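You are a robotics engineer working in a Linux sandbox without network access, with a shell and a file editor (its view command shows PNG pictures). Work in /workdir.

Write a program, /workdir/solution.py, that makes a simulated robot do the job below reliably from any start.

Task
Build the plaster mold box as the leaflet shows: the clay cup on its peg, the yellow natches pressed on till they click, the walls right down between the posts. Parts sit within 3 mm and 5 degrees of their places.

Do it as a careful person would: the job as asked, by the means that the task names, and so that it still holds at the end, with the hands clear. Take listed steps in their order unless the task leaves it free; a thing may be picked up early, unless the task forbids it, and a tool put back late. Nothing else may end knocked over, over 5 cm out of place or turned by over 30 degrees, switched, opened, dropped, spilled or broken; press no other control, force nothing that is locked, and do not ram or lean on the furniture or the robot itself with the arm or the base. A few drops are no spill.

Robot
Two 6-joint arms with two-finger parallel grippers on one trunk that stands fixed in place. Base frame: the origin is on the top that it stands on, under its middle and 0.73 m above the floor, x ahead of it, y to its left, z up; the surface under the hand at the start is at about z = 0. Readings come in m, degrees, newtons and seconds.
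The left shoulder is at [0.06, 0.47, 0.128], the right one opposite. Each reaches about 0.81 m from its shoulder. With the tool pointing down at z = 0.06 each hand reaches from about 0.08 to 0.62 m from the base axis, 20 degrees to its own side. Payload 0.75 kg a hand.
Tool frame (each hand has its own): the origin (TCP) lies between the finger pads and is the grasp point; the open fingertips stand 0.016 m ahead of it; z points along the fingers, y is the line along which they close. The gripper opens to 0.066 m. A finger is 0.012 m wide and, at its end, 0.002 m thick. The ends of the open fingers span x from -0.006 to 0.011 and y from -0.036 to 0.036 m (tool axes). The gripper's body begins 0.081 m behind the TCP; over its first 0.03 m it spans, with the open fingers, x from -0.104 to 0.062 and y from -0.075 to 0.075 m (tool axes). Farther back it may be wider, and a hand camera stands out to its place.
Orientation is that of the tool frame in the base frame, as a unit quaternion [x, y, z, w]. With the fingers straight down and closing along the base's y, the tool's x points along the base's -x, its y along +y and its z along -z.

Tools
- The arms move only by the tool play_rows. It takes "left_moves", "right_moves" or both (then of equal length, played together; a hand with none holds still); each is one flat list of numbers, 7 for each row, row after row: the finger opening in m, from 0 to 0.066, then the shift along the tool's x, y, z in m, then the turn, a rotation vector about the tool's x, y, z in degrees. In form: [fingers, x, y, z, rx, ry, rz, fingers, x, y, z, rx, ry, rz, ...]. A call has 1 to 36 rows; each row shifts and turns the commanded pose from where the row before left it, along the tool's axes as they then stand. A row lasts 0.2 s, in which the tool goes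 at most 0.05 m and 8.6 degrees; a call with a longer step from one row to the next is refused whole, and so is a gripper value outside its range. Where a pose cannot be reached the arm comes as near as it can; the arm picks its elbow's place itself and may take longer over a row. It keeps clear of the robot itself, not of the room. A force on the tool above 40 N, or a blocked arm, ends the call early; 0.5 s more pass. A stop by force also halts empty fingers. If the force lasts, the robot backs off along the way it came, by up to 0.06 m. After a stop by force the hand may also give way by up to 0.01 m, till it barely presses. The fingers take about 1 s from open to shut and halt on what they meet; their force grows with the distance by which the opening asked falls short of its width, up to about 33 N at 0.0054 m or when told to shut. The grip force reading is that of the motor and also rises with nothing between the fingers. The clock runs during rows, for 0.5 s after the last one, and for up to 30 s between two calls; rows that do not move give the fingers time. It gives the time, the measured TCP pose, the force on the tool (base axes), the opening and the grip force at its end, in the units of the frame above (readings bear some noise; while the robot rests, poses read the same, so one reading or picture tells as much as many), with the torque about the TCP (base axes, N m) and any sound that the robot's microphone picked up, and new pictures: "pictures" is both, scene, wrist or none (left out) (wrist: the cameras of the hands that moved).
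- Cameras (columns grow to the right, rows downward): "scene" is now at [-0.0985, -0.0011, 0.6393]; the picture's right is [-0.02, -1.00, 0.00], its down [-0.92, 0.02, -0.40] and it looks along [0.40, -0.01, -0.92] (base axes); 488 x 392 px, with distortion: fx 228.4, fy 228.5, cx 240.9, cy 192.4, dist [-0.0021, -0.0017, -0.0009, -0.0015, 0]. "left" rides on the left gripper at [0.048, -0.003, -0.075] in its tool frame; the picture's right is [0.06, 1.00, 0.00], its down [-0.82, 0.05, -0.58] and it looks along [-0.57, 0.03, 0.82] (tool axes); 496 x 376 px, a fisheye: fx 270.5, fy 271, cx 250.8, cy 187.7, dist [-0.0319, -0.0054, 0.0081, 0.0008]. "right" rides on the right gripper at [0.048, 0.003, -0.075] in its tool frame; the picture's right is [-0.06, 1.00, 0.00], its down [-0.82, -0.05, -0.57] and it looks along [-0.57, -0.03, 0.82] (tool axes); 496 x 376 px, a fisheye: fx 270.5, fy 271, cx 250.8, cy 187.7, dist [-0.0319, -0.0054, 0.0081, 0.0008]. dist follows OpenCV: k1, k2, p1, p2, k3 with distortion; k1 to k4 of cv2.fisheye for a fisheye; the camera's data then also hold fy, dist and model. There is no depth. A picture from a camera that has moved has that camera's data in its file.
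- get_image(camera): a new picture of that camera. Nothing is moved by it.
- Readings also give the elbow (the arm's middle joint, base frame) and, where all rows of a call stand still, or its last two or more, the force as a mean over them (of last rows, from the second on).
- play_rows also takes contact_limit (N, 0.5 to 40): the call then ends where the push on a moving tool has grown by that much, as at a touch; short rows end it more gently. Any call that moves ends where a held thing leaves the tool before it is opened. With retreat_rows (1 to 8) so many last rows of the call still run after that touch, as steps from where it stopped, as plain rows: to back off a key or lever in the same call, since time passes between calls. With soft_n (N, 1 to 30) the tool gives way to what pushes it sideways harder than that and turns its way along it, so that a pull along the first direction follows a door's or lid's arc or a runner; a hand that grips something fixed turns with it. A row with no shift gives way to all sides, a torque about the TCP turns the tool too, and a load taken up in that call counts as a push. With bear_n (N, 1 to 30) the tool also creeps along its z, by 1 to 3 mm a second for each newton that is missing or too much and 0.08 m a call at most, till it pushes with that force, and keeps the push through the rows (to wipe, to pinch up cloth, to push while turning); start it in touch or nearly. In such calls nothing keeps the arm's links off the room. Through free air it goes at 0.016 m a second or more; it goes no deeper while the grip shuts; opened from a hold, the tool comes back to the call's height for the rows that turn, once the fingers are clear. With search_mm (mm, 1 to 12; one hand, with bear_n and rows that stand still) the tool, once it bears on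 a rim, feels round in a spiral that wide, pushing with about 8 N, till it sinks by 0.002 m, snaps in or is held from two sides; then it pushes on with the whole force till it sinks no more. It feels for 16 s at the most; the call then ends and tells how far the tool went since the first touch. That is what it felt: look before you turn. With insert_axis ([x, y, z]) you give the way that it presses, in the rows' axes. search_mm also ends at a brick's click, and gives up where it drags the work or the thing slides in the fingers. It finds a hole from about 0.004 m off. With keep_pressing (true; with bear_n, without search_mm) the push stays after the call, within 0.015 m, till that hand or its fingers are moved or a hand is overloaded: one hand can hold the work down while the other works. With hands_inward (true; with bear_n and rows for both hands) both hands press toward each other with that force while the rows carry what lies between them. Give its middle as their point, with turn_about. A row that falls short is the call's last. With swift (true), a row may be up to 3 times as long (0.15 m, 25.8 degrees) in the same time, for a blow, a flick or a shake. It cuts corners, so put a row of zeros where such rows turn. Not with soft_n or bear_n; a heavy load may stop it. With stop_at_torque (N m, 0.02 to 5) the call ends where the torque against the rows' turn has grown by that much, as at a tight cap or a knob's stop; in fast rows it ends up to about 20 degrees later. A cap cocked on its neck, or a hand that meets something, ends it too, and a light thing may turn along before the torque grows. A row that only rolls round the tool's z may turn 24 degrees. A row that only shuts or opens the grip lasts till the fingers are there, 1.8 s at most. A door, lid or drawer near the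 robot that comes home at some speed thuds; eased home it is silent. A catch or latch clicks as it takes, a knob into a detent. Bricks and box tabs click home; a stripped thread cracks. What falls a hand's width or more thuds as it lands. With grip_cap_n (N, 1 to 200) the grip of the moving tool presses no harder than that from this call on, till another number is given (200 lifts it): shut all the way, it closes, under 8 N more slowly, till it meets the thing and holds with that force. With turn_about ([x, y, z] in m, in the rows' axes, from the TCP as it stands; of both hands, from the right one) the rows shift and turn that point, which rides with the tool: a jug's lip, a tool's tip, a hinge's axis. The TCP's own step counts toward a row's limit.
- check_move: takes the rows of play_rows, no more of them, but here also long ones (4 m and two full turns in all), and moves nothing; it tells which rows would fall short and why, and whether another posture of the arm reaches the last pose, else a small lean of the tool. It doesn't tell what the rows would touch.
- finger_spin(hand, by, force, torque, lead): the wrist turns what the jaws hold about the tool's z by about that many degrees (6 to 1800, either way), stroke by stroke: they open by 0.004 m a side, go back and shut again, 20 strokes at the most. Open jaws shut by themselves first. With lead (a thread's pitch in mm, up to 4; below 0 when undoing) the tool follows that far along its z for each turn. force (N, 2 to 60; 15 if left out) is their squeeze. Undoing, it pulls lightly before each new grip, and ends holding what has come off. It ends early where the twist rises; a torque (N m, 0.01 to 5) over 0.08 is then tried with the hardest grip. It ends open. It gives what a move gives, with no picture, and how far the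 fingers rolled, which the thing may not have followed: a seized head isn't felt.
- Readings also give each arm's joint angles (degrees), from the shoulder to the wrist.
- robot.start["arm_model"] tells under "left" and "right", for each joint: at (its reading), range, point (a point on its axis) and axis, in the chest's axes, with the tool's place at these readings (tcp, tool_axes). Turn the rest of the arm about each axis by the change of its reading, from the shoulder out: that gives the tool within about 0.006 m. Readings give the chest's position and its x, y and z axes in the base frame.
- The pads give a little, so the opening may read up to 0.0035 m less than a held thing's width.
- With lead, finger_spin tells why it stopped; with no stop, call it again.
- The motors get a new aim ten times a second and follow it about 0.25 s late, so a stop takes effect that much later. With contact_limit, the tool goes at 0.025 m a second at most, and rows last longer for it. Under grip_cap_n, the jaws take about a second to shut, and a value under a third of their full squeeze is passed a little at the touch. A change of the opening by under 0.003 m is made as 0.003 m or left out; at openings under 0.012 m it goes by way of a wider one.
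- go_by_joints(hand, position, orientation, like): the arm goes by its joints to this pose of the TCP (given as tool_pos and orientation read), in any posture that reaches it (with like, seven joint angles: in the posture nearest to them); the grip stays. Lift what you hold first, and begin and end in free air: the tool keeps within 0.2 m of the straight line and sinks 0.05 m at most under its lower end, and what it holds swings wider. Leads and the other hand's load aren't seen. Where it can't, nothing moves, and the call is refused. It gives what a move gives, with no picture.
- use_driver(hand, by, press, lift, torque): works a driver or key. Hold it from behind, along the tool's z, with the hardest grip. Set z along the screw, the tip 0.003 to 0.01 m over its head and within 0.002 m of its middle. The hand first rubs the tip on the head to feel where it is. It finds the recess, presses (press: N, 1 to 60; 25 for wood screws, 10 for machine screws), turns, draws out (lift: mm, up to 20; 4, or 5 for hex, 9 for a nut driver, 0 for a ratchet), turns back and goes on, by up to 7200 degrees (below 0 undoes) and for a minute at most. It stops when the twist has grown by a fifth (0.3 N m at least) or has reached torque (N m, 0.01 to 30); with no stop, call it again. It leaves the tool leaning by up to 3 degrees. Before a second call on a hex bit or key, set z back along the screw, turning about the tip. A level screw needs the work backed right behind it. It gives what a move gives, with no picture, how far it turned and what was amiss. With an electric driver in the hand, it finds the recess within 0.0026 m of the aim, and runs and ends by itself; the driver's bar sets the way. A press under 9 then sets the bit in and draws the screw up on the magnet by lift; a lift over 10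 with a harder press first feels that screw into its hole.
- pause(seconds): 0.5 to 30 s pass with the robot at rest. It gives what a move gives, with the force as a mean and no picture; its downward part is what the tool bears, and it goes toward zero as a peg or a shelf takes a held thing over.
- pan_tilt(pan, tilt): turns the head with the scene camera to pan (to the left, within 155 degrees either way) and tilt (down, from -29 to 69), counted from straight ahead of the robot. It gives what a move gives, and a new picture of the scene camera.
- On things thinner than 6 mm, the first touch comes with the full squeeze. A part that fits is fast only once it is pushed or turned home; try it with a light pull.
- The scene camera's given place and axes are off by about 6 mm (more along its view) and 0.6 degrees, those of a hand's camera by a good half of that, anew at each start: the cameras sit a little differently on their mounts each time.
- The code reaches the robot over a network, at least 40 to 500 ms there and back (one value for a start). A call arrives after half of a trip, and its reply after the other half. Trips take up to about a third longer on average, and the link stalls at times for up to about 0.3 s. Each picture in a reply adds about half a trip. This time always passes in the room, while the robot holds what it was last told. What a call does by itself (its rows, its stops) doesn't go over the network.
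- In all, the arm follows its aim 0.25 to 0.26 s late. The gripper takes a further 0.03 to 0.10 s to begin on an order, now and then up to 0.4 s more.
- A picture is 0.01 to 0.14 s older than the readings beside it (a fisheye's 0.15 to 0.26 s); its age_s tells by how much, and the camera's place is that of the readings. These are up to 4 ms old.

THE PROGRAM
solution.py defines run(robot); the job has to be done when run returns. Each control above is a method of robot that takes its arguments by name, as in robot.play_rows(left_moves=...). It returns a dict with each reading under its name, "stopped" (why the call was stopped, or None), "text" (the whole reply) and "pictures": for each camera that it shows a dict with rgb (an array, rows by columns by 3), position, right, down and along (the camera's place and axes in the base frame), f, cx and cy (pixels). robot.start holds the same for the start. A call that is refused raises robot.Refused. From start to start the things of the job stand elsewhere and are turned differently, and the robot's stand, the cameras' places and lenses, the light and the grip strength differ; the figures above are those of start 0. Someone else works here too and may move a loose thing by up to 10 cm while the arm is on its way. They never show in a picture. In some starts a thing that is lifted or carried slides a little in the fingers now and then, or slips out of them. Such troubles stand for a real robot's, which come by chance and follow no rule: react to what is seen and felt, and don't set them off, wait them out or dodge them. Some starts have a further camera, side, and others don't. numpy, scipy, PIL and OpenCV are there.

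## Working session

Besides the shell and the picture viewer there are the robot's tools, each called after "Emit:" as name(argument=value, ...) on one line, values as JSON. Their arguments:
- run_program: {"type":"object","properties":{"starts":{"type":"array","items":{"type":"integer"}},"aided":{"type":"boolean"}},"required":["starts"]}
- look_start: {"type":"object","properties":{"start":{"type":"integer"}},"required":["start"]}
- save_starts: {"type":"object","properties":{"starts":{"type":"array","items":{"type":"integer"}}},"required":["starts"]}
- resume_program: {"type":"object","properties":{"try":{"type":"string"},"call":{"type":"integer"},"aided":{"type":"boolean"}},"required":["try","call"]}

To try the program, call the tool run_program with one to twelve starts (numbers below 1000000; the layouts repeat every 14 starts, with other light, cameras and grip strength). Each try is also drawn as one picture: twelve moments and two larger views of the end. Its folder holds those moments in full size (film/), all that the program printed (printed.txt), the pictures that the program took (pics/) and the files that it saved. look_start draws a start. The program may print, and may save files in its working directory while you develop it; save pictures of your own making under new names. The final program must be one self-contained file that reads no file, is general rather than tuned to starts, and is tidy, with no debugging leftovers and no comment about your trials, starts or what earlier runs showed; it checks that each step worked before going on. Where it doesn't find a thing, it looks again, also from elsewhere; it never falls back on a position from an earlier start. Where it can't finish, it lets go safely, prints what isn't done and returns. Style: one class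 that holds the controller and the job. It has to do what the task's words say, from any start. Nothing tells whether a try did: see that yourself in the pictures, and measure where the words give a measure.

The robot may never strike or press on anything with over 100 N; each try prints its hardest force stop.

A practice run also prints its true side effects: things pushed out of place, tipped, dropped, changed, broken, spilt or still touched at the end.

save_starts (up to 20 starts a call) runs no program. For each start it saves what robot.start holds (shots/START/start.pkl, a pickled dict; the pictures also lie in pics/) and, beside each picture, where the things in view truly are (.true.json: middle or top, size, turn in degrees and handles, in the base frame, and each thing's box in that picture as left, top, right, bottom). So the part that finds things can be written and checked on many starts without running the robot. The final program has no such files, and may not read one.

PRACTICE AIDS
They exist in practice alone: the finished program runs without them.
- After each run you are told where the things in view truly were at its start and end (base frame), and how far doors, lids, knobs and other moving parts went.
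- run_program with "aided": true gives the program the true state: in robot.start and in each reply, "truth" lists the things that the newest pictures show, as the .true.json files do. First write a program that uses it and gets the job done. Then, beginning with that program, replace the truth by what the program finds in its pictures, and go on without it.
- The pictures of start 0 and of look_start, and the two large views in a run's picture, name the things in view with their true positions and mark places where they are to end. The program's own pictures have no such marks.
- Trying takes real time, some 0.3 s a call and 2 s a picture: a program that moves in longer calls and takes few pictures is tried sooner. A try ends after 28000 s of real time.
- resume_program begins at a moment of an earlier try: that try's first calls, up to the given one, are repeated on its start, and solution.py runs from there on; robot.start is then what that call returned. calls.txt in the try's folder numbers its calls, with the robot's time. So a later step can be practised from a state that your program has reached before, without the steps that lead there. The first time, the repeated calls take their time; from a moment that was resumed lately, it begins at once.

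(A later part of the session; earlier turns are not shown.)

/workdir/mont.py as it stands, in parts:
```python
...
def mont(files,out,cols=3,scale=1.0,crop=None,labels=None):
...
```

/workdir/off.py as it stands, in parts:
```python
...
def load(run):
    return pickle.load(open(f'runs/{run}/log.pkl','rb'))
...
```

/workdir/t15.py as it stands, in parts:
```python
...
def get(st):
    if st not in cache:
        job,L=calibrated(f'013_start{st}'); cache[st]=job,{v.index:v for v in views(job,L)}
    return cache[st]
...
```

```bash
cd /workdir && cat src/c_see.py src/d_parts.py
```

```text
    # ---------------------------------------------------------------- pictures

    def view(self, arm):
        """The hand camera's picture at the arm's present place."""
        if arm.name not in arm.reply["pictures"]:
            self.play(arm, [arm.aim], pictures="wrist")
        return self.develop(arm, arm.reply["pictures"][arm.name])

    def develop(self, arm, picture):
        image = picture["rgb"].astype(np.float32)
        view = SimpleNamespace(
            arm=arm, image=image, q=arm.q, width=arm.width, camera=self.tool(arm) @ self.lens(arm),
            focal=np.array([picture["f"], picture["fy"]]), centre=np.array([picture["cx"], picture["cy"]]),
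            distortion=np.array(picture["dist"]), blue=image[..., 2] - image[..., 0])
        soft = cv2.GaussianBlur(image, (0, 0), 1)
        dark = ((soft.max(2) < 78) & (soft[..., 2] - soft[..., 0] < 14)).astype(np.uint8)
        dark = cv2.morphologyEx(dark, cv2.MORPH_OPEN, np.ones((5, 5), np.uint8))
        labels = cv2.connectedComponents(dark)[1]
        at_border = np.unique(np.r_[labels[:, 0], labels[:, -1], labels[-1]])
        own = np.isin(labels, at_border[at_border > 0]).astype(np.uint8)
        view.free = 1 - cv2.dilate(own, np.ones((5, 5), np.uint8)).astype(np.float32)
        return view

    @staticmethod
    def project(view, points, camera=None):
        seen = apply(inv(view.camera if camera is None else camera), points)
        radius = np.hypot(seen[..., 0], seen[..., 1]) + 1e-12
        angle = np.minimum(np.arctan2(radius, seen[..., 2]), 1.6)
        bent = angle * np.polyval(np.r_[view.distortion[::-1], 1], angle ** 2)
        return seen[..., :2] * (bent / radius)[..., None] * view.focal + view.centre

    @staticmethod
    def ground(view, pixels, z):
        """Where the rays through the pixels meet the level z."""
        flat = (np.asarray(pixels, float) - view.centre) / view.focal
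        angle = bent = np.linalg.norm(flat, axis=-1, keepdims=True) + 1e-12
        for _ in range(6):
            angle = bent / np.polyval(np.r_[view.distortion[::-1], 1], angle ** 2)
        rays = np.concatenate([flat * np.sin(angle) / bent, np.cos(angle)], -1) @ view.camera[:3, :3].T
        return view.camera[:3, 3] + rays * (z - view.camera[2, 3]) / np.minimum(rays[..., 2:], -1e-3)

    def normals(self, view, points, tangents, camera=None):
        """Pixels of edge points, and their normals: outward for an outline that runs anticlockwise."""
        pixels = self.project(view, points, camera)
        along = unit(self.project(view, points + 1e-4 * tangents, camera) - pixels)
        return pixels, np.c_[-along[:, 1], along[:, 0]]

    @staticmethod
    def edges(signal, pixels, normals, reach, either=False):
        """The nearest strong fall of the signal along each normal: its place, height and inner value."""
        steps = np.arange(-reach - 1.5, reach + 1.51, 0.5)
        profile = sample(signal, pixels[:, None] + steps[:, None] * normals[:, None])
        fall, steps = profile[:, :-4] - profile[:, 4:], steps[2:-2]
        if fall.ndim == 3:
            fall = np.linalg.norm(fall, axis=2)
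        elif either:
            fall = np.abs(fall)
        peak = np.zeros(fall.shape, bool)
        peak[:, 1:-1] = (fall[:, 1:-1] >= fall[:, :-2]) & (fall[:, 1:-1] > fall[:, 2:])
        rows = np.arange(len(pixels))
        best = np.clip((peak * fall * np.exp(-0.5 * (steps / reach) ** 2)).argmax(1), 1, len(steps) - 2)
        before, height, after = fall[rows, best - 1], fall[rows, best], fall[rows, best + 1]
        offset = steps[best] + np.clip(0.25 * (before - after) / (before - 2 * height + after - 1e-6), -0.5, 0.5)
        return pixels + offset[:, None] * normals, height * peak[rows, best], profile[rows, best]

    @staticmethod
    def in_sight(view, pixels, normals):
        return sample(view.free, np.stack([pixels - 2 * normals, pixels + 2 * normals], 1)).min(1) > 0.99

    # ---------------------------------------------------------------- board and calibration

    def spot_board(self, view):
        """Rough pose of the board from the blue square with its four dark sockets."""
        cell = 0.002
        blue = np.where(view.blue > 0.3 * view.image[..., 2] + 5, 1, -1).astype(np.float32) * view.free
        blue[view.image[..., 2] < 85] = -view.free[view.image[..., 2] < 85]
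        x, y = np.abs(np.meshgrid(*[np.arange(-65, 66) * cell] * 2))
        template = np.where(np.maximum(x, y) < BOARD_HALF, 1, -1).astype(np.float32)
        template[(abs(x - SOCKET_AT) < SOCKET_HALF) & (abs(y - SOCKET_AT) < SOCKET_HALF)] = -6
        x, y = np.meshgrid(*[np.arange(-140, 141) * cell] * 2)
        best, found = 2500, None
        for yaw in np.radians(np.arange(-44, 46, 3)):
            frame = standing(0.18, 0, BOARD_TOP, yaw)
            plan = sample(blue, self.project(view, apply(frame, np.stack([x, y, 0 * x], -1))))
            score = cv2.matchTemplate(plan, template, cv2.TM_CCORR)
            row, column = np.unravel_index(score.argmax(), score.shape)
            if score.max() > best:
                best, found = score.max(), frame @ shift((column - 75) * cell, (row - 75) * cell)
        return found

    def fit_board(self, view, board, reaches, spread):
        """The camera's pose over the board from its rim and sockets, and how sure that is."""
        sockets = [ring(rectangle(SOCKET_HALF, SOCKET_HALF, x, y)[::-1], 0) for x, y in rectangle(SOCKET_AT, SOCKET_AT)]
        points, tangents = map(np.vstack, zip(strokes(ring(rectangle(BOARD_HALF, BOARD_HALF), 0), 0.005, 0.003),
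                                              strokes(np.vstack(sockets), 0.003, 0.0025)))
        start, x = inv(board) @ view.camera, np.zeros(6)
        for reach in reaches:
            pixels, normals = self.normals(view, points, tangents, start @ exp(x))
            found, height, inner = self.edges(view.blue, pixels, normals, reach)
            good = (height > 20) & (inner > 45) & self.in_sight(view, found, normals)

            def misfit(x):
                return ((self.project(view, points[good], start @ exp(x)) - found[good]) * normals[good]).sum(1)
            x, information, share = self.robust_fit(misfit, x, spread, max(reach / 6, 0.35))
        return start @ exp(x), information, share * good.sum()

    @staticmethod
    def robust_fit(misfit, x, spread, scale):
        """Least squares on pixel errors with outliers; x is drawn toward zero within its spread.

        Returns x, what the pixels tell about it (inverse covariance) and the share that fits."""
        for _ in range(4):
            error = misfit(x)
            slope = np.stack([misfit(x + 1e-5 * axis) - error for axis in np.eye(len(x))], 1) / 1e-5
            weighted = slope.T / (1 + (error / scale) ** 2) / (2 * scale) ** 2
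            information = weighted @ slope
            x = x - np.linalg.solve(information + np.diag(spread ** -2.0), weighted @ error + x / spread ** 2)
        error = misfit(x)
        return x, information, np.mean(np.abs(error) < 2 * scale) if len(error) else 0.0

    def fit_fingers(self, arm, views):
        """The camera's mount from the outlines of the fingers, and how sure that is."""
        x = np.zeros(6)
        for reach in (25, 15, 8, 4, 2):
            marks = []
            for view in views:
                right = (FINGER_EDGES + (0, view.width / 2, 0))
                right[1] = right[1, ::-1].copy()
                points, tangents = strokes(np.r_[right[:, ::-1], right * (1, -1, 1)], 0.003, 0.0)
                pixels, normals = self.normals(view, points, tangents, arm.mount @ exp(x))
                found, height, inner = self.edges(-np.minimum(view.image.max(2), 110 if reach > 4 else 255),
                                                  pixels, normals, reach)
                good = (height > 25) & (inner > -85) & (found[:, 0] > 20) & (found[:, 0] < view.image.shape[1] - 20)
                marks.append((view, points[good], found[good], normals[good]))

            def misfit(x):
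                return np.concatenate([((self.project(view, points, arm.mount @ exp(x)) - found) * normals).sum(1)
                                       for view, points, found, normals in marks])
            x, information, share = self.robust_fit(misfit, x, CALIBRATION_SPREAD[11:17], max(reach / 5, 0.4))
        return x, information * (share > 0.5)

    @staticmethod
    def whitening(information, floor):
        """Weights for an error with that inverse covariance, trusted no better than the floor."""
        covariance = np.linalg.inv(information + np.eye(6)) + np.diag(np.repeat(floor, 3) ** 2)
        return np.linalg.inv(np.linalg.cholesky(covariance))

    def calibrate(self, arms):
        """Fits the arms' errors and the board's place to all views of the board and the fingers."""
        count = len(CALIBRATION_SPREAD)
        data = [(np.array([view.q for view in arm.views]), inv(np.array([view.over_board for view in arm.views])),
                 np.array([self.whitening(view.information, (2e-4, 6e-4)) for view in arm.views])) for arm in arms]

        def misfit(x):
            errors, board = [], standing(x[0], x[1], BOARD_TOP, x[2])
            for arm, (q, seen, weights), c in zip(arms, data, x[3:].reshape(-1, count)):
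                off = log(seen @ inv(board) @ self.tool(arm, q, c) @ self.lens(arm, c))
                off = (weights @ off[..., None])[..., 0]
                errors += [(off / (1 + (off ** 2).sum(1, keepdims=True) / 30) ** 0.25).ravel(), c / CALIBRATION_SPREAD,
                           self.whitening(arm.fingers[1], (3e-4, 1e-3)) @ (c[11:17] - arm.fingers[0])]
            return np.concatenate(errors)
        start = np.concatenate([[*self.board[:2, 3], yaw_of(self.board)], *[arm.calibration for arm in arms]])
        result = least_squares(misfit, start, x_scale=0.01, max_nfev=25)
        self.board = standing(*result.x[:2], BOARD_TOP, result.x[2])
        for arm, c in zip(arms, result.x[3:].reshape(-1, count)):
            arm.calibration = c
            for view in arm.views:
                view.camera = self.tool(arm, view.q) @ self.lens(arm)
        return result

    def study_board(self, arm):
        """Looks at the board from several sides to learn the arm's true kinematics."""
        stops = [(0.0, 0.12, 0.21, -90, -12), (0.02, 0.06, 0.19, -50, -8), (0.0, 0.02, 0.14, -90, 0),
                 (0.01, -0.04, 0.15, -80, 14), (0.03, 0.03, 0.18, -150, -12), (-0.02, 0.02, 0.17, -5, -12),
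                 (-0.03, 0.09, 0.14, -85, -22), (-0.02, 0.2, 0.19, -90, 8)]
        centre, views = np.array([0.175, 0.0]), []
        for x, y, z, yaw, pitch in stops:
            target = pointing((centre[0] + x, centre[1] + arm.side * y, z), np.radians(arm.side * yaw), np.radians(pitch))
            if self.solve(arm, target) is None:
                continue
            self.travel(arm, target, pictures="wrist")
            view = self.view(arm)
            views.append(view)
            board = self.spot_board(view)
            if board is None:
                continue
            view.over_board, view.information, fitting = self.fit_board(
                view, board, (12, 8, 5, 3, 2, 2), np.repeat([0.02, 0.1], 3))
            if fitting > 70:
                arm.views.append(view)
                centre = board[:2, 3]
                self.board = board if self.board is None else self.board
        if len(arm.views) < 4:
            raise Trouble(f"the {arm.name} hand does not find the board")
        self.fingers(arm, 0.025, pictures="wrist")
        arm.fingers = self.fit_fingers(arm, views + [self.view(arm)])
        self.fingers(arm, OPEN)

    def park(self, arm):
        self.travel(arm, pointing((0.22, arm.side * 0.36, 0.24), np.radians(-40 * arm.side)))


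    # ---------------------------------------------------------------- parts in pictures

    @staticmethod
    def hidden(points, eye, blocks):
        """Which points lie behind one of the blocks as seen from the eye."""
        behind = np.zeros(len(points), bool)
        for solid in blocks:
            start, end, half = apply(inv(solid.place), points), apply(inv(solid.place), eye), solid.half - 2e-4
            times = (np.array([-half, half])[:, None] - start) / (end - start + 1e-12)
            behind |= np.maximum(times.min(0).max(1), 0) < np.minimum(times.max(0).min(1), 1)
        return behind

    def contour(self, view, kind, place, screens=()):
        """The points of a part whose edges should show in the view, with their pixels and normals."""
        if kind.colour is not None:
            pixels = self.project(view, apply(place, kind.points))
            outermost = (pixels @ AROUND.T).argmax(0)
            points, pixels, normals = kind.points[outermost], pixels[outermost], AROUND
        else:
            shown = ~self.hidden(kind.points, apply(inv(place), view.camera[:3, 3]), kind.solids)
            points = kind.points[shown]
            pixels, normals = self.normals(view, points, kind.tangents[shown], inv(place) @ view.camera)
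        shown = self.in_sight(view, pixels, normals) & ~self.hidden(apply(place, points), view.camera[:3, 3], screens)
        return points[shown], pixels[shown], normals[shown]

    def fit_part(self, views, kind, guess, spread, reaches=(6, 4, 2.5, 2), pivot=None, screens=()):
        """Fits a part's edges in the views, moving it within the spread about the pivot frame.

        The result tells its place, how well its edges fit and how much of its top outline is in sight."""
        pivot = guess if pivot is None else pivot
        x, rest = np.zeros(6), inv(pivot) @ guess
        for reach in reaches:
            marks = []
            for view in views:
                points, pixels, normals = self.contour(view, kind, pivot @ exp(x) @ rest, screens)
                if len(points) > 5:
                    signal = view.image if kind.colour is None else view.image @ kind.colour
                    found, height, _ = self.edges(signal, pixels, normals, reach)
                    marks.append((view, points, found, normals, height > 10))
            if not marks:
                return SimpleNamespace(kind=kind, place=guess, quality=0.0, sight=0.0)

            def misfit(x):
                place = pivot @ exp(x) @ rest
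                return np.concatenate([np.where(strong, ((self.project(view, apply(place, points)) - found) * normals).sum(1), 9)
                                       for view, points, found, normals, strong in marks])
            x = self.robust_fit(misfit, x, np.asarray(spread), max(reach / 4, 0.5))[0]
        fits, heights = np.abs(misfit(x)) < 1.1, np.concatenate([mark[1][:, 2] for mark in marks])
        top = heights >= (kind.height - 1e-6 if kind.colour is None else 0)
        whole = (kind.points[:, 2] > kind.height - 1e-6).sum() if kind.colour is None else len(AROUND)
        return SimpleNamespace(kind=kind, place=pivot @ exp(x) @ rest, sight=top.sum() / whole,
                               quality=min(fits[top].sum() / max(top.sum(), 1), fits.mean() + 0.15))

    @staticmethod
    def grain(image, blur):
        """The direction of the edges in an image, as the cosine and sine of the doubled angle."""
        down, right = (cv2.Sobel(image, cv2.CV_32F, *order, scale=1 / 8) for order in ((0, 1), (1, 0)))
        parts = [(right ** 2 - down ** 2).sum(2), 2 * (right * down).sum(2), (right ** 2 + down ** 2).sum(2)]
        parts = [cv2.GaussianBlur(part, (0, 0), 0.7) for part in parts]
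        return cv2.GaussianBlur(np.dstack(parts[:2]) / (parts[2][..., None] + 30), (0, 0), blur)

    def spot_outline(self, view, frame, extent, outline, angles, cell=0.001):
        """Poses in the frame's plane, best first, at which a flat outline lies along edges of the picture."""
        x, y = np.meshgrid(*[np.arange(-half, half, cell) for half in extent])
        pixels = self.project(view, apply(frame, np.stack([x, y, 0 * x], -1)))
        grain = self.grain(sample(view.image, pixels), 0.7) * sample(view.free, pixels)[..., None]
        points, tangents = strokes(ring(outline, 0), cell, cell)
        size = int(np.linalg.norm(outline, axis=1).max() / cell) + 2
        scores = []
        for angle in angles:
            at = np.round(points @ turn(UP * angle).T / cell).astype(int) + size
            doubled = 2 * (np.arctan2(tangents[:, 1], tangents[:, 0]) + angle)
            template = np.zeros((2 * size + 1, 2 * size + 1, 2), np.float32)
            np.add.at(template, (at[:, 1], at[:, 0]), -np.c_[np.cos(doubled), np.sin(doubled)] / len(at))
            scores.append(cv2.matchTemplate(grain, template, cv2.TM_CCORR))
        best, which = np.max(scores, 0), np.argmax(scores, 0)
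        rows, columns = np.nonzero((best == cv2.dilate(best, np.ones((9, 9), np.uint8))) & (best > 0.25))
        order = np.argsort(-best[rows, columns])[:14]
        return [frame @ standing(x[r + size, c + size], y[r + size, c + size], 0, angles[which[r, c]])
                for r, c in zip(rows[order], columns[order])]

    def spot(self, view, kind):
        """Rough poses at which an upright part of that kind may stand on the table."""
        if kind.colour is None:
            middle = self.ground(view, (view.centre[0], 130), kind.floor + kind.height)
            period = 2 * np.pi / kind.symmetry
            angles = np.linspace(0, period, 15 if kind is POST else 72, endpoint=False)
            found = self.spot_outline(view, shift(*middle), (0.22, 0.22), kind.outline, angles,
                                      0.001 if kind is POST else 0.0015)
            return [place @ shift(z=-kind.height) for place in found]
        soft = cv2.GaussianBlur(view.image, (0, 0), 1)
        mask = (soft @ kind.colour > np.maximum(30, (0.3 if kind is CUP else 0.45) * soft[..., 0])).astype(np.uint8)
        _, _, stats, centres = cv2.connectedComponentsWithStats(mask)
        middles = self.ground(view, centres[1:], kind.height / 2)
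        sizes = view.focal[0] * kind.hull.half[0] / np.linalg.norm(middles - view.camera[:3, 3], axis=1)
        return [shift(*middle[:2]) for middle, share in zip(middles, stats[1:, 4] / (np.pi * sizes ** 2)) if 0.4 < share < 2]

    def confirm(self, view, kind, guess, screens=()):
        """Fits an upright part near the guess; a wall's top edge has to be tan as well."""
        if kind is WALL:
            screens = [*screens, block(guess, (0.3, 0.3, RACK_TOP - RACK_FLOOR + 0.002))]
        part = self.fit_part([view], kind, guess, (0.005, 0.005, 1e-5, 1e-5, 1e-5, 0.1 if kind.symmetry else 1e-5),
                             screens=screens)
        if kind is WALL:
            pixels = self.project(view, apply(part.place, np.linspace((-0.061, 0, kind.height), (0.061, 0, kind.height), 40)))
            colours = sample(view.image, pixels)[sample(view.free, pixels) > 0.99]
            part.quality *= np.mean(np.r_[colours[:, 2] < 0.75 * colours[:, 0], False]) ** 2
        return part

    def detect(self, view, kind):
        """The upright parts of that kind in a view."""
        parts, found = [self.confirm(view, kind, guess) for guess in self.spot(view, kind)], []
        for part in sorted(parts, key=lambda part: -part.quality):
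            if part.quality > 0.7 and part.sight > 0.7 and all(self.gap(part, other) > 0.002 for other in found):
                found.append(part)
        return found

    def gap(self, part, other):
        """Roughly the free distance between the middle of one part and the body of another."""
        return self.distance(apply(part.place, [(0, 0, 0.01)]), [other.kind.hull], other.place).min() - part.kind.hull.half[1]

    @staticmethod
    def distance(points, blocks, frame=np.eye(4)):
        """Each point's signed distance from the nearest of the blocks."""
        nearest = np.full(len(points), np.inf)
        for solid in blocks:
            beyond = np.abs(apply(inv(frame @ solid.place), points)) - solid.half
            corner = beyond[:, :2] + solid.rounding
            aside = np.linalg.norm(np.maximum(corner, 0), axis=1) + np.minimum(corner.max(1), 0) - solid.rounding
            both = np.c_[aside, beyond[:, 2]]
            nearest = np.minimum(nearest, np.linalg.norm(np.maximum(both, 0), axis=1) + np.minimum(both.max(1), 0))
        return nearest
```

```bash
cd /workdir && cat src/dev.py off.py mont.py; cat e4.py e5.py
```

```text
import pickle, time, traceback
np.set_printoptions(precision=2, suppress=True, linewidth=200)
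class Spy:
    def __init__(s, robot):
        s.base = BASE; s.r = robot; s.start = robot.start; s.Refused = robot.Refused; s.log = [('start', {}, robot.start)]
    def __getattr__(s, name):
        f = getattr(s.r, name)
        def call(**kw):
            o = f(**kw); s.log.append((name, kw, o)); return o
        return call
LOGF = []
def say(*a):
    if not LOGF: LOGF.append(open('dev.txt', 'w'))
    print(*a, file=LOGF[0], flush=True)
def extra(o):
    return [l for l in o['text'].split('\n') if not l.startswith(('left_', 'right_', 'chest', 'time_s', 'head pan')) and 'joints allow' not in l]
def run(robot):
    spy = Spy(robot)
    if STATE:
        import base64, zlib
        job = Dev.__new__(Dev); vars(job).update(pickle.loads(zlib.decompress(base64.b64decode(STATE)))); job.robot = spy
    else: job = Dev(spy)
    try: job.main()
    except BaseException: say(traceback.format_exc()); print(traceback.format_exc()[-600:])
    snapshot(job)
    pickle.dump(spy.log, open('log.pkl', 'wb'))
D=np.radians
def tr(arm,name,near=None):
    out=[ [round(c*1e3) for c in t['centre']]+[t['yaw'],t['tilt']] for t in arm.reply.get('truth',[]) if t['name']==name]
    return out if near is None or not out else min(out,key=lambda t:np.hypot(t[0]-near[0]*1e3,t[1]-near[1]*1e3))
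def mm(T): return log(T)*np.repeat([1e3,57.3],3)
def snapshot(job):
    import copy
    d={k:v for k,v in vars(job).items() if k!='robot'}
    keep=[(a,a.views,a.reply) for a in (job.left,job.right)]
    for a,_,r in keep: a.views=[]; a.reply={**r,'pictures':{}}
    pickle.dump(d,open(f'state_{job.robot.base+len(job.robot.log)-1}.pkl','wb'))
    for a,v,r in keep: a.views=v; a.reply=r
"""offline replay helper"""
import pickle, numpy as np, cv2, sys
from lib import *
np.set_printoptions(precision=2, suppress=True, linewidth=200)
class Fake:
    class Refused(Exception): pass
    def __init__(s, log): s.start=log[0][2]; s.log=log; s.k=0
    def __getattr__(s, name):
        def call(**kw):
            s.k+=1; n,k,o=s.log[s.k]
            assert n==name,(s.k,n,name)
            return o
        return call
def load(run):
    return pickle.load(open(f'runs/{run}/log.pkl','rb'))
def calibrated(run):
    log=load(run); job=MoldBoxJob(Fake(log))
    for arm in (job.right, job.left):
        job.anchor(arm); job.park(arm)
    for arm in (job.right, job.left):
        job.study_board(arm); job.park(arm)
    job.calibrate([job.right, job.left])
    return job, log
def views(job, log, hand=None):
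    out=[]
    for i,(n,k,o) in enumerate(log):
        for arm in (job.left, job.right):
            if hand and arm.name!=hand: continue
            if arm.name in o.get('pictures',{}) and arm.name+'_tool_pos' in o:
                job.read(arm,o); v=job.develop(arm,o['pictures'][arm.name]); v.index=i; out.append(v)
    return out
def plan(job,v,frame,half,cell,z=0,hy=None):
    hy=hy or half
    a=np.arange(half,-half-1e-9,-cell); b=np.arange(hy,-hy-1e-9,-cell)
    x,y=np.meshgrid(a,b,indexing='ij')
    return sample(v.image, job.project(v, apply(frame,np.stack([x,y,0*x+z],-1)))).clip(0,255).astype(np.uint8)
def overlay(job,v,kind,P,S=3,h=None,reach=2,screens=()):
    pts,px,nm=job.contour(v,kind,P,screens)
    sig=v.image if kind.colour is None else v.image@kind.colour
    f,ht,_=job.edges(sig,px,nm,reach); err=np.abs(((f-px)*nm).sum(1))
    lo,hi=px.min(0),px.max(0); c=((lo+hi)/2).round().astype(int); h=h or int((hi-lo).max()/2+10); S=360/(2*h+1)
    im=cv2.resize(cv2.getRectSubPix(v.image.astype(np.uint8),(2*h+1,2*h+1),(float(c[0]),float(c[1]))),(360,360),interpolation=cv2.INTER_CUBIC)
    for q,a,e in zip(px,ht,err): cv2.circle(im,tuple((((q-c+h)+.5)*S).astype(int)),1,(0,255,0) if a>12 and e<1 else (255,0,0) if a>12 else (0,0,255),-1)
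    return im
import sys,glob,os
from PIL import Image,ImageDraw
def mont(files,out,cols=3,scale=1.0,crop=None,labels=None):
    ims=[Image.open(f).convert('RGB') if isinstance(f,str) else Image.fromarray(f) for f in files]
    if crop: ims=[i.crop(crop) for i in ims]
    if scale!=1: ims=[i.resize((int(i.width*scale),int(i.height*scale)),Image.LANCZOS) for i in ims]
    W=max(i.width for i in ims);H=max(i.height for i in ims)
    m=Image.new('RGB',(W*cols,H*((len(ims)+cols-1)//cols)))
    for j,im in enumerate(ims):
        lab=labels[j] if labels else (os.path.basename(files[j])[:-4] if isinstance(files[j],str) else str(j))
        ImageDraw.Draw(im).text((3,im.height-12),lab,fill=(255,255,0))
        m.paste(im,((j%cols)*W,(j//cols)*H))
    m.save(out)
if __name__=='__main__':
    mont(sys.argv[3:],sys.argv[1],int(sys.argv[2]))
class Dev(MoldBoxJob):
    def post(s,arm,P0,S,pitch,gz):
        G=P0@pointing((0,0,gz),0,D(pitch))@shift(x=-0.003); hold=inv(G)@P0
        high=0.205
        s.fingers(arm,0.038)
        s.travel(arm,pose(G[:3,:3],(G[0,3],G[1,3],high)))
        s.move(arm,shift(z=0.125-G[2,3])@G,pictures='wrist')
        s.move(arm,shift(z=0.01)@G); s.move(arm,G); s.settle(arm,G,0.001)
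        s.fingers(arm,0.0,pictures='wrist'); say('shut',mm(inv(G)@s.tool(arm)),arm.width,tr(arm,'corner post',P0[:3,3]))
        hold[0,3]=(inv(s.tool(arm))@P0)[0,3]; hold[2,3]=(inv(s.tool(arm))@P0)[2,3]
        s.move(arm,pose(G[:3,:3],(G[0,3],G[1,3],high)),pictures='wrist')
        d=np.array([-1.,-1.,0])
        def at(off,z,tilt): return S@shift(*((0.012-off)*d+z*UP))@pose(turn(np.cross(UP,unit(d))*D(tilt)))@shift(*(-0.012*d))@inv(hold)
        def rep(tag):
            P=inv(S)@s.tool(arm)@hold
            say(len(s.robot.log)-1,tag,'corner',(apply(P,0.012*d)-0.012*d)*1e3,'rot',mm(P)[3:],'F',arm.reply['left_contact_force'],arm.reply['stopped'],extra(arm.reply),tr(arm,'corner post',S[:3,3]))
        T=at(0,0,0); s.travel(arm,pose(T[:3,:3],(T[0,3],T[1,3],high)),pictures='wrist')
        H=at(0.0025,0.004,10)
        s.move(arm,shift(z=0.012)@H); s.move(arm,H); s.settle(arm,H,0.0008,point=hold[:3,3],tries=3); s.view(arm); rep('hover')
        f=S[:3,:3]@d; pt=apply(hold,0.012*d); Z=np.zeros(3)
        s.push(arm,[(at(0.0025,-0.0025,10),Z,4)],pt,pictures='wrist'); rep('dip')
        s.push(arm,[(at(0.0,-0.003,10),f*1.2,4)],pt,pictures='wrist'); rep('side')
        s.push(arm,[(at(0.0,-0.006,6),f*1.2-UP,4)],pt,pictures='wrist'); rep('6')
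        s.push(arm,[(at(0.0,-0.010,0),f*0.8-UP,5)],pt,pictures='wrist'); rep('0')
        s.push(arm,[(at(0.0,-0.020,0),Z-2*UP,5)],hold[:3,3],pictures='wrist'); rep('down')
        s.push(arm,[(at(0.0,-0.020,0),Z-6*UP,3)],hold[:3,3],pictures='wrist'); rep('press')
        z=(inv(S)@s.tool(arm)@hold)[2,3]
        if z>-0.012: raise Trouble('not in')
        for F in [(1,0,0),(-1,0,0),(0,1,0),(0,-1,0)]:
            s.push(arm,[(at(0.0,z,0),S[:3,:3]@np.array(F)*1.5,4)],(0,0,0),pictures='wrist'); rep(str(F))
        s.push(arm,[(at(0.0,z,0),Z-UP,3)],hold[:3,3]); 
        s.fingers(arm,0.038,pictures='wrist'); rep('open')
        s.move(arm,shift(z=0.06)@at(0,z,0),pictures='wrist'); rep('up')
        s.move(arm,pose(T[:3,:3],(T[0,3],T[1,3],high)))
        snapshot(s)
    def main(s):
        for arm in (s.right, s.left):
            s.anchor(arm); s.park(arm)
        for arm in (s.right, s.left):
            s.study_board(arm); s.park(arm)
        s.calibrate([s.right, s.left]); snapshot(s)
        arm=s.left; say(s.board[:3,3]*1e3)
        for (x,y,yaw,p),(u,v) in zip([(.2413,.249,-60,20),(.2023,.299,-21,15),(.2013,.127,-177,10),(.2523,.139,-51,10)],[(.07,-.07),(-.07,-.07),(.07,.07),(-.07,.07)]):
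            s.post(arm,standing(x,y,0,D(yaw)),s.board@standing(u,v,0,D(-90)),p,0.075)
        s.park(arm)
class Dev(MoldBoxJob):
    def wall(s,arm,P0,S,tests,obs):
        G=P0@pointing((0,0,0.043),0,0)@shift(x=-0.003); hold=inv(G)@P0
        high=0.175
        s.fingers(arm,0.02)
        s.travel(arm,pose(G[:3,:3],(G[0,3],G[1,3],high)))
        s.move(arm,shift(z=0.12-G[2,3])@G,pictures='wrist')
        s.move(arm,shift(z=0.01)@G); s.move(arm,G); s.settle(arm,G,0.001)
        s.fingers(arm,0.0,pictures='wrist'); say('shut',mm(inv(G)@s.tool(arm)),arm.width,tr(arm,'cottle wall',P0[:3,3]))
        hold[0,3]=(inv(s.tool(arm))@P0)[0,3]; hold[2,3]=(inv(s.tool(arm))@P0)[2,3]
        s.move(arm,pose(G[:3,:3],(G[0,3],G[1,3],high)),pictures='wrist')
        def at(x,y,z,tilt=0): return S@shift(x,y,z)@inv(hold)
        def rep(tag):
            P=inv(S)@s.tool(arm)@hold
            say(len(s.robot.log)-1,tag,mm(P),'F',arm.reply['right_contact_force'],arm.reply['stopped'],extra(arm.reply),tr(arm,'cottle wall',S[:3,3]))
        T=at(0,0,0); s.travel(arm,pose(T[:3,:3],(T[0,3],T[1,3],high)),pictures='wrist')
        s.travel(s.left,obs,pictures='wrist'); snapshot(s)
        pt=hold[:3,3]; Z=np.zeros(3)
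        for x,y in tests:
            H=at(x*1e-3,y*1e-3,0.003)
            s.move(arm,shift(z=0.006)@H); s.move(arm,H); s.settle(arm,H,0.0005,point=pt,tries=5); rep(f'hover {x,y}')
            s.push(arm,[(at(x*1e-3,y*1e-3,-0.006),Z,5)],pt); rep('   dip')
        s.view(arm); s.left.reply={'pictures':{}}; s.view(s.left)
        z=(inv(S)@s.tool(arm)@hold)[2,3]
        if z>-0.003: raise Trouble('not in')
        s.push(arm,[(at(0,0,-0.02),Z,4),(at(0,0,-0.04),Z,4)],pt,pictures='wrist'); rep('half')
        s.push(arm,[(at(0,0,-0.06),Z,4),(at(0,0,-0.08),Z,4),(at(0,0,-0.08),Z-5*UP,3)],pt,pictures='wrist'); rep('down')
        s.push(arm,[(at(0,0,-0.08),Z,3)],pt); 
        s.fingers(arm,0.02,pictures='wrist'); rep('open')
        s.move(arm,pose(T[:3,:3],(T[0,3],T[1,3],high)),pictures='wrist'); rep('up')
        snapshot(s)
    def main(s):
        s.park(s.left); arm=s.right
        tests=[(0,2),(0,-2),(0,1.2),(0,-1.2),(2,0),(-2,0),(1.2,0),(-1.2,0),(0,0.6),(0,-0.6),(0,0),(0,0)]
        s.wall(arm,standing(.1468,-.1915,.012,0),s.board@standing(.07,0,.08,D(90)),tests,pointing((0.10,0.15,0.17),D(-50),D(15)))
        s.wall(arm,standing(.1468,-.2375,.012,0),s.board@standing(0,-.07,.08,0),tests,pointing((0.17,0.13,0.17),D(-90),D(15)))
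        s.park(arm)
```

```bash
cd /workdir && cat t13.py t14.py t15.py e6.py e3.py; ls runs; ls shots/0 shots/0/pics
```

```text
from off import *
import time,sys,lib
NAMES={'clay cup model':CUP,'yellow natch':NATCH,'corner post':POST,'cottle wall':WALL}
def truths(L):
    T={}
    for n,k,o in L:
        for t in o.get('truth',[]):
            if t['name'] in NAMES: T[(t['name'],tuple(t['centre']))]=t
    return list(T.values())
if __name__=='__main__':
  rows=[]
  for st in map(int,sys.argv[1:]):
    job,L=calibrated(f'013_start{st}'); T=truths(L)
    B=standing(0.174,0.033 if job.board[1,3]>0.01 else -0.017,0.028); gauge=B@inv(job.board)
    for v in views(job,L):
        if v.index<27 or v.index>39: continue
        for kind in ([CUP,NATCH,POST] if v.arm.name=='left' else [WALL]):
            t0=time.process_time(); G=[job.confirm(v,kind,g) for g in job.spot(v,kind)]; t1=time.process_time()
            for p in G:
                P=gauge@p.place
                c=[t for t in T if NAMES[t['name']] is kind]
                d=[(P[:2,3]-t['centre'][:2]) for t in c]; i=np.argmin(np.linalg.norm(d,axis=1))
                dy=np.degrees(wrap(yaw_of(P)-np.radians(c[i]['yaw']),2*np.pi/kind.symmetry)) if kind.symmetry else 0
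                rows.append((st,v.index,kind.name,p.quality,p.sight,*(d[i]*1e3),dy,p.place,i,t1-t0))
  pickle.dump(rows,open(f'/tmp/det_{sys.argv[1]}.pkl','wb'))
import pickle,numpy as np
np.set_printoptions(precision=2,suppress=True,linewidth=200)
R=pickle.load(open('/tmp/det_1.pkl','rb'))+pickle.load(open('/tmp/det_7.pkl','rb'))
for k in ('cup','natch','post','wall'):
    r=[x for x in R if x[2]==k and x[4]>0.7]; ok=np.array([np.hypot(x[5],x[6])<4 and abs(x[7])<4 for x in r]); A=np.array([x[3:8] for x in r])
    print(k,len(r),ok.sum(),'time',np.mean([x[-1] for x in r]).round(2),'things seen',len({(x[0],x[9]) for x,o in zip(r,ok) if o and x[3]>0.7}))
    print('  good q pct',np.percentile(A[ok,0],[0,2,5,20,50]),'n',np.percentile(A[ok,1],[0,5,50]),'err mean',A[ok,2:].mean(0),'sd',A[ok,2:].std(0))
    print('  bad top',[(x[0],x[1],round(float(x[3]),2),round(float(x[4]),2),round(np.hypot(x[5],x[6]))) for x in sorted([x for x,o in zip(r,ok) if not o],key=lambda x:-x[3])[:10]])
    g={}
    for x,o in zip(r,ok):
        if o and x[3]>0.7: g.setdefault((x[0],x[9]),[]).append(x[5:8])
    print('  view scatter',np.sqrt(np.mean([np.var(v,0,ddof=1) for v in g.values() if len(v)>1],0)))
    if k in('wall','natch'):
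        for i in sorted({x[1] for x in r}): print('   view',i,[len({x[9] for x,o in zip(r,ok) if o and x[3]>0.7 and x[:2]==(s,i)}) for s in range(1,13)])
from off import *
from mont import mont
R=pickle.load(open('/tmp/det_1.pkl','rb'))+pickle.load(open('/tmp/det_7.pkl','rb'))
ims=[];lab=[]; cache={}
def get(st):
    if st not in cache:
        job,L=calibrated(f'013_start{st}'); cache[st]=job,{v.index:v for v in views(job,L)}
    return cache[st]
for k,kind in (('natch',NATCH),('cup',CUP)):
    for x in sorted([x for x in R if x[2]==k and x[4]>0.7 and np.hypot(x[5],x[6])<4],key=lambda x:x[3])[:4]:
        job,V=get(x[0]); ims.append(overlay(job,V[x[1]],kind,x[8])); lab.append(f'{x[:2]} q{x[3]:.2f}')
mont(ims,'v/a.png',4,labels=lab)
ims=[]
for st in (3,5,11):
    job,V=get(st)
    for i in (35,36,37,38):
        v=V[i]; im=v.image.astype(np.uint8).copy()
        for x in R:
            if x[:3]==(st,i,'wall') and x[3]>0.3:
                px=job.project(v,apply(x[8],ring(WALL.outline,0.076)[:,0])); cv2.polylines(im,[px.astype(np.int32)],True,(0,255,0) if x[3]>0.7 else (255,0,0))
        ims.append(im)
mont(ims,'v/b.png',4,0.8)
class Dev(MoldBoxJob):
    def main(s):
        for arm in (s.right, s.left):
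            s.anchor(arm); s.park(arm)
        for arm in (s.right, s.left):
            s.study_board(arm); s.park(arm)
        s.calibrate([s.right, s.left]); snapshot(s)
        for arm,stops in ((s.left,[(0.3,0.33,-90,-15),(0.28,0.2,-90,-15),(0.1,0.2,-90,-15),(0.17,0.27,-90,-15),(0.1,0.31,-90,-20),(0.27,0.38,-90,-30),(0.2,0.3,0,-15)]),
                          (s.right,[(0.18,-0.3,90,-10),(0.18,-0.22,90,-15),(0.17,-0.26,0,-15),(0.2,-0.35,60,0)])):
            for x,y,yaw,p in stops:
                T=pointing((x,y,0.22),D(yaw),D(p))
                if s.solve(arm,T) is None: say('unreach',x,y); continue
                s.travel(arm,T,pictures='wrist')
            s.park(arm)
        # leaflet
        s.travel(s.left,pointing((0.13,0.05,0.22),D(-20),D(15)),pictures='wrist'); s.park(s.left)
D=np.radians
class Dev(MoldBoxJob):
    def tr(s,arm,name):
        return [ (np.array(t['centre'])*1e3).tolist()+[t['yaw'],t['tilt']] for t in arm.reply.get('truth',[]) if t['name']==name]
    def st(s,arm,tag,T=None):
        o=arm.reply
        say(len(s.robot.log)-1,tag,'t',o['time_s'],'tool',s.tool(arm)[:3,3]*1e3, 'off',None if T is None else log(inv(T)@s.tool(arm))*np.repeat([1e3,57.3],3),'w',arm.width,o[arm.name+'_gripper_force'],'F',o[arm.name+'_contact_force'],o['stopped'],extra(o))
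    def carry(s,arm,name,G,P,opening,high,hover,bear,search):
        s.fingers(arm,opening)
        s.travel(arm,pose(G[:3,:3],(G[0,3],G[1,3],high)))
        s.move(arm,shift(z=0.05)@G,pictures='wrist')
        s.move(arm,shift(z=0.01)@G); s.move(arm,G); s.settle(arm,G,0.001); s.st(arm,'at grasp',G)
        s.fingers(arm,0.0,pictures='wrist'); s.st(arm,'shut',G); say(s.tr(arm,name))
        s.move(arm,pose(G[:3,:3],(G[0,3],G[1,3],high)),pictures='wrist'); s.st(arm,'lifted')
        s.travel(arm,pose(P[:3,:3],(P[0,3],P[1,3],high)),pictures='wrist')
        H=shift(z=hover)@P
        s.move(arm,shift(z=0.01)@H); s.move(arm,H); s.settle(arm,H,0.0008,tries=4); s.view(arm); s.st(arm,'hover',P); say(s.tr(arm,name))
        axis=(inv(s.chain(arm,arm.q)[0])@inv(s.tool(arm)@inv(s.chain(arm,arm.q)[0])))[:3,:3]@-UP
        o=s.robot.play_rows(left_moves=[0.0]*7*3,bear_n=bear,search_mm=search,insert_axis=axis.tolist(),pictures='wrist'); s.read(arm,o); s.st(arm,'pressed',P); say(s.tr(arm,name))
        arm.aim=arm.q+s.sag(arm,arm.q)
        s.read(arm,s.robot.pause(seconds=1)); s.st(arm,'pause',P)
        s.fingers(arm,opening,pictures='wrist'); s.st(arm,'open',P)
        U=shift(z=0.08)@s.tool(arm)
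        s.follow(arm,s.line(arm,U),learn=False,pictures='wrist'); s.st(arm,'up',U); say(s.tr(arm,name))
        s.anchor(arm); s.move(arm,pose(P[:3,:3],(P[0,3],P[1,3],high)))
    def main(s):
        for arm in (s.right, s.left):
            s.anchor(arm); s.park(arm)
        for arm in (s.right, s.left):
            s.study_board(arm); s.park(arm)
        s.calibrate([s.right, s.left])
        arm=s.left; bx,by=s.board[:2,3]; say(s.board[:3,3])
        s.carry(arm,'clay cup model',pointing((.1222,.1694,.036),D(-135)),pointing((bx,by,.036+.03),D(-90)),OPEN,0.18,0.014,10,5)
        for (x,y,yaw),(u,v,yaw2) in zip([(.045,.253,-90),(.1457,.2369,0),(.0778,.3132,-90)],[(.036,-.036,-45),(.036,.036,-135),(-.036,.036,-45)]):
            s.carry(arm,'yellow natch',pointing((x,y,.022),D(yaw)),pointing((bx+u,by+v,.022+.03),D(yaw2)),0.036,0.16,0.008,20,4)
        for (x,y,yaw,p),(u,v,yaw2) in zip([(.241,.249,-60,20),(.202,.299,-21,0),(.201,.127,-87-90,0),(.252,.139,-51,0)],[(.07,-.07,-90),(-.07,-.07,-90),(.07,.07,-90),(-.07,.07,-90)]):
            s.carry(arm,'corner post',pointing((x,y,.075),D(yaw),D(p)),pointing((bx+u,by+v,.075+.008),D(yaw2),D(p)),0.038,0.2,0.027,10,4)
        s.park(arm)
002_start0
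003_start0
003_start6
003_start9
004_start0
005_start3
005_start9
006_start9
007_start0
007_start6
008_start0
009_start0
010_start0
011_start0
012_start0
013_start1
013_start10
013_start11
013_start12
013_start2
013_start3
013_start4
013_start5
013_start6
013_start7
013_start8
013_start9
shots/0:
pics
start.pkl

shots/0/pics:
000_left.json
000_left.png
000_left.true.json
000_right.json
000_right.png
000_right.true.json
000_scene.json
000_scene.png
000_scene.true.json
```

View /workdir/runs/012_start0/film.png

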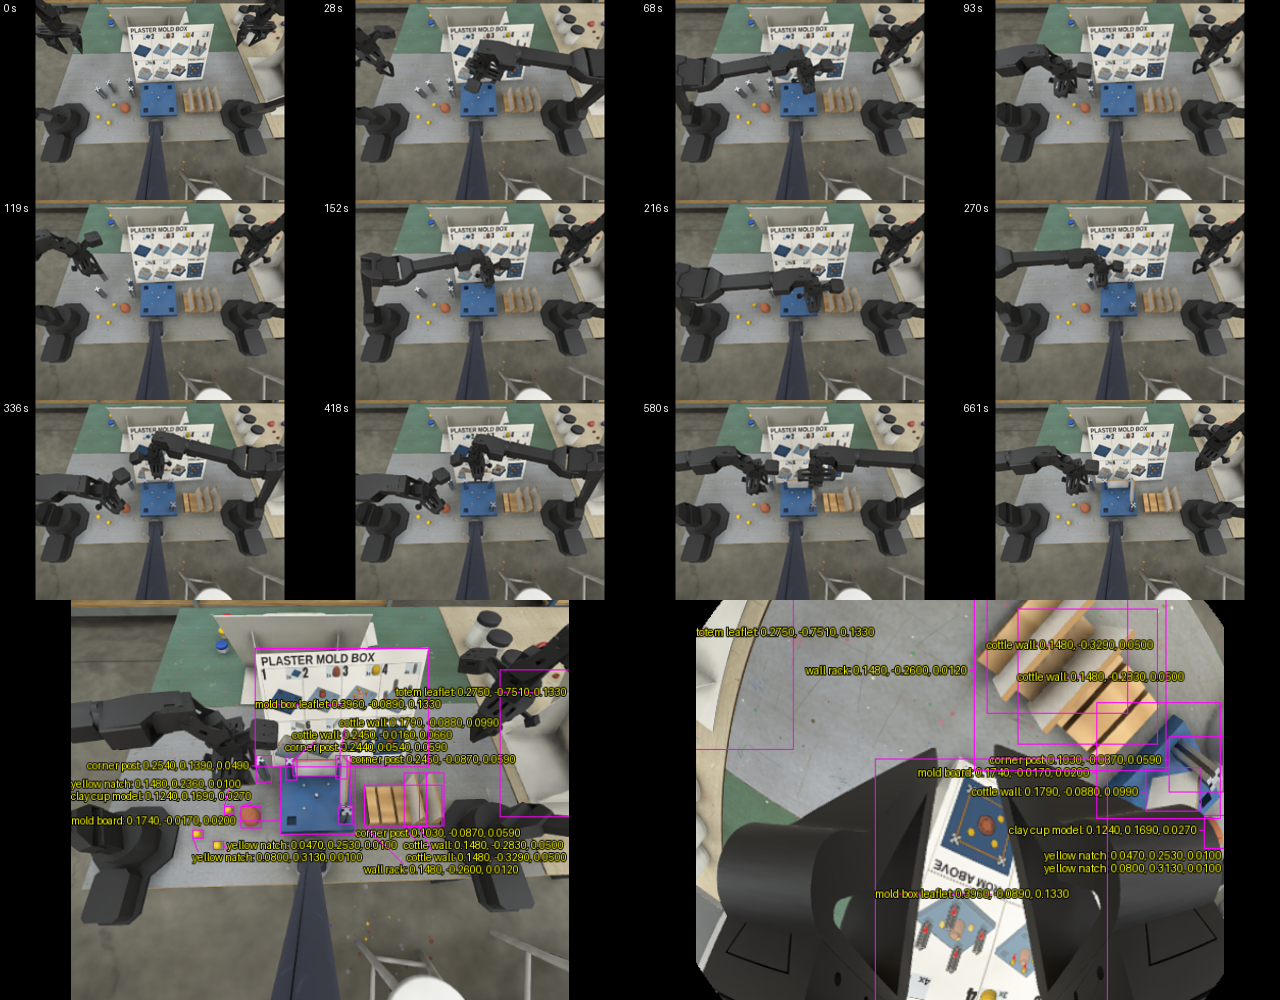

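```bash
cd /workdir && cat > t16.py <<'E'
from off import *
from mont import mont
ims=[]
for st in (1,2,4,6,9,12):
    L=load(f'013_start{st}')
    p=[o['pictures']['left']['rgb'] for n,k,o in L if 'left' in o.get('pictures',{})][-1]
    ims.append(p[:230])
mont(ims,'v/a.png',2,1.6)
E
python3 t16.py; python3 t15.py 2>&1 | tail -1; python3 t16.py
```

```text
(no output)
```

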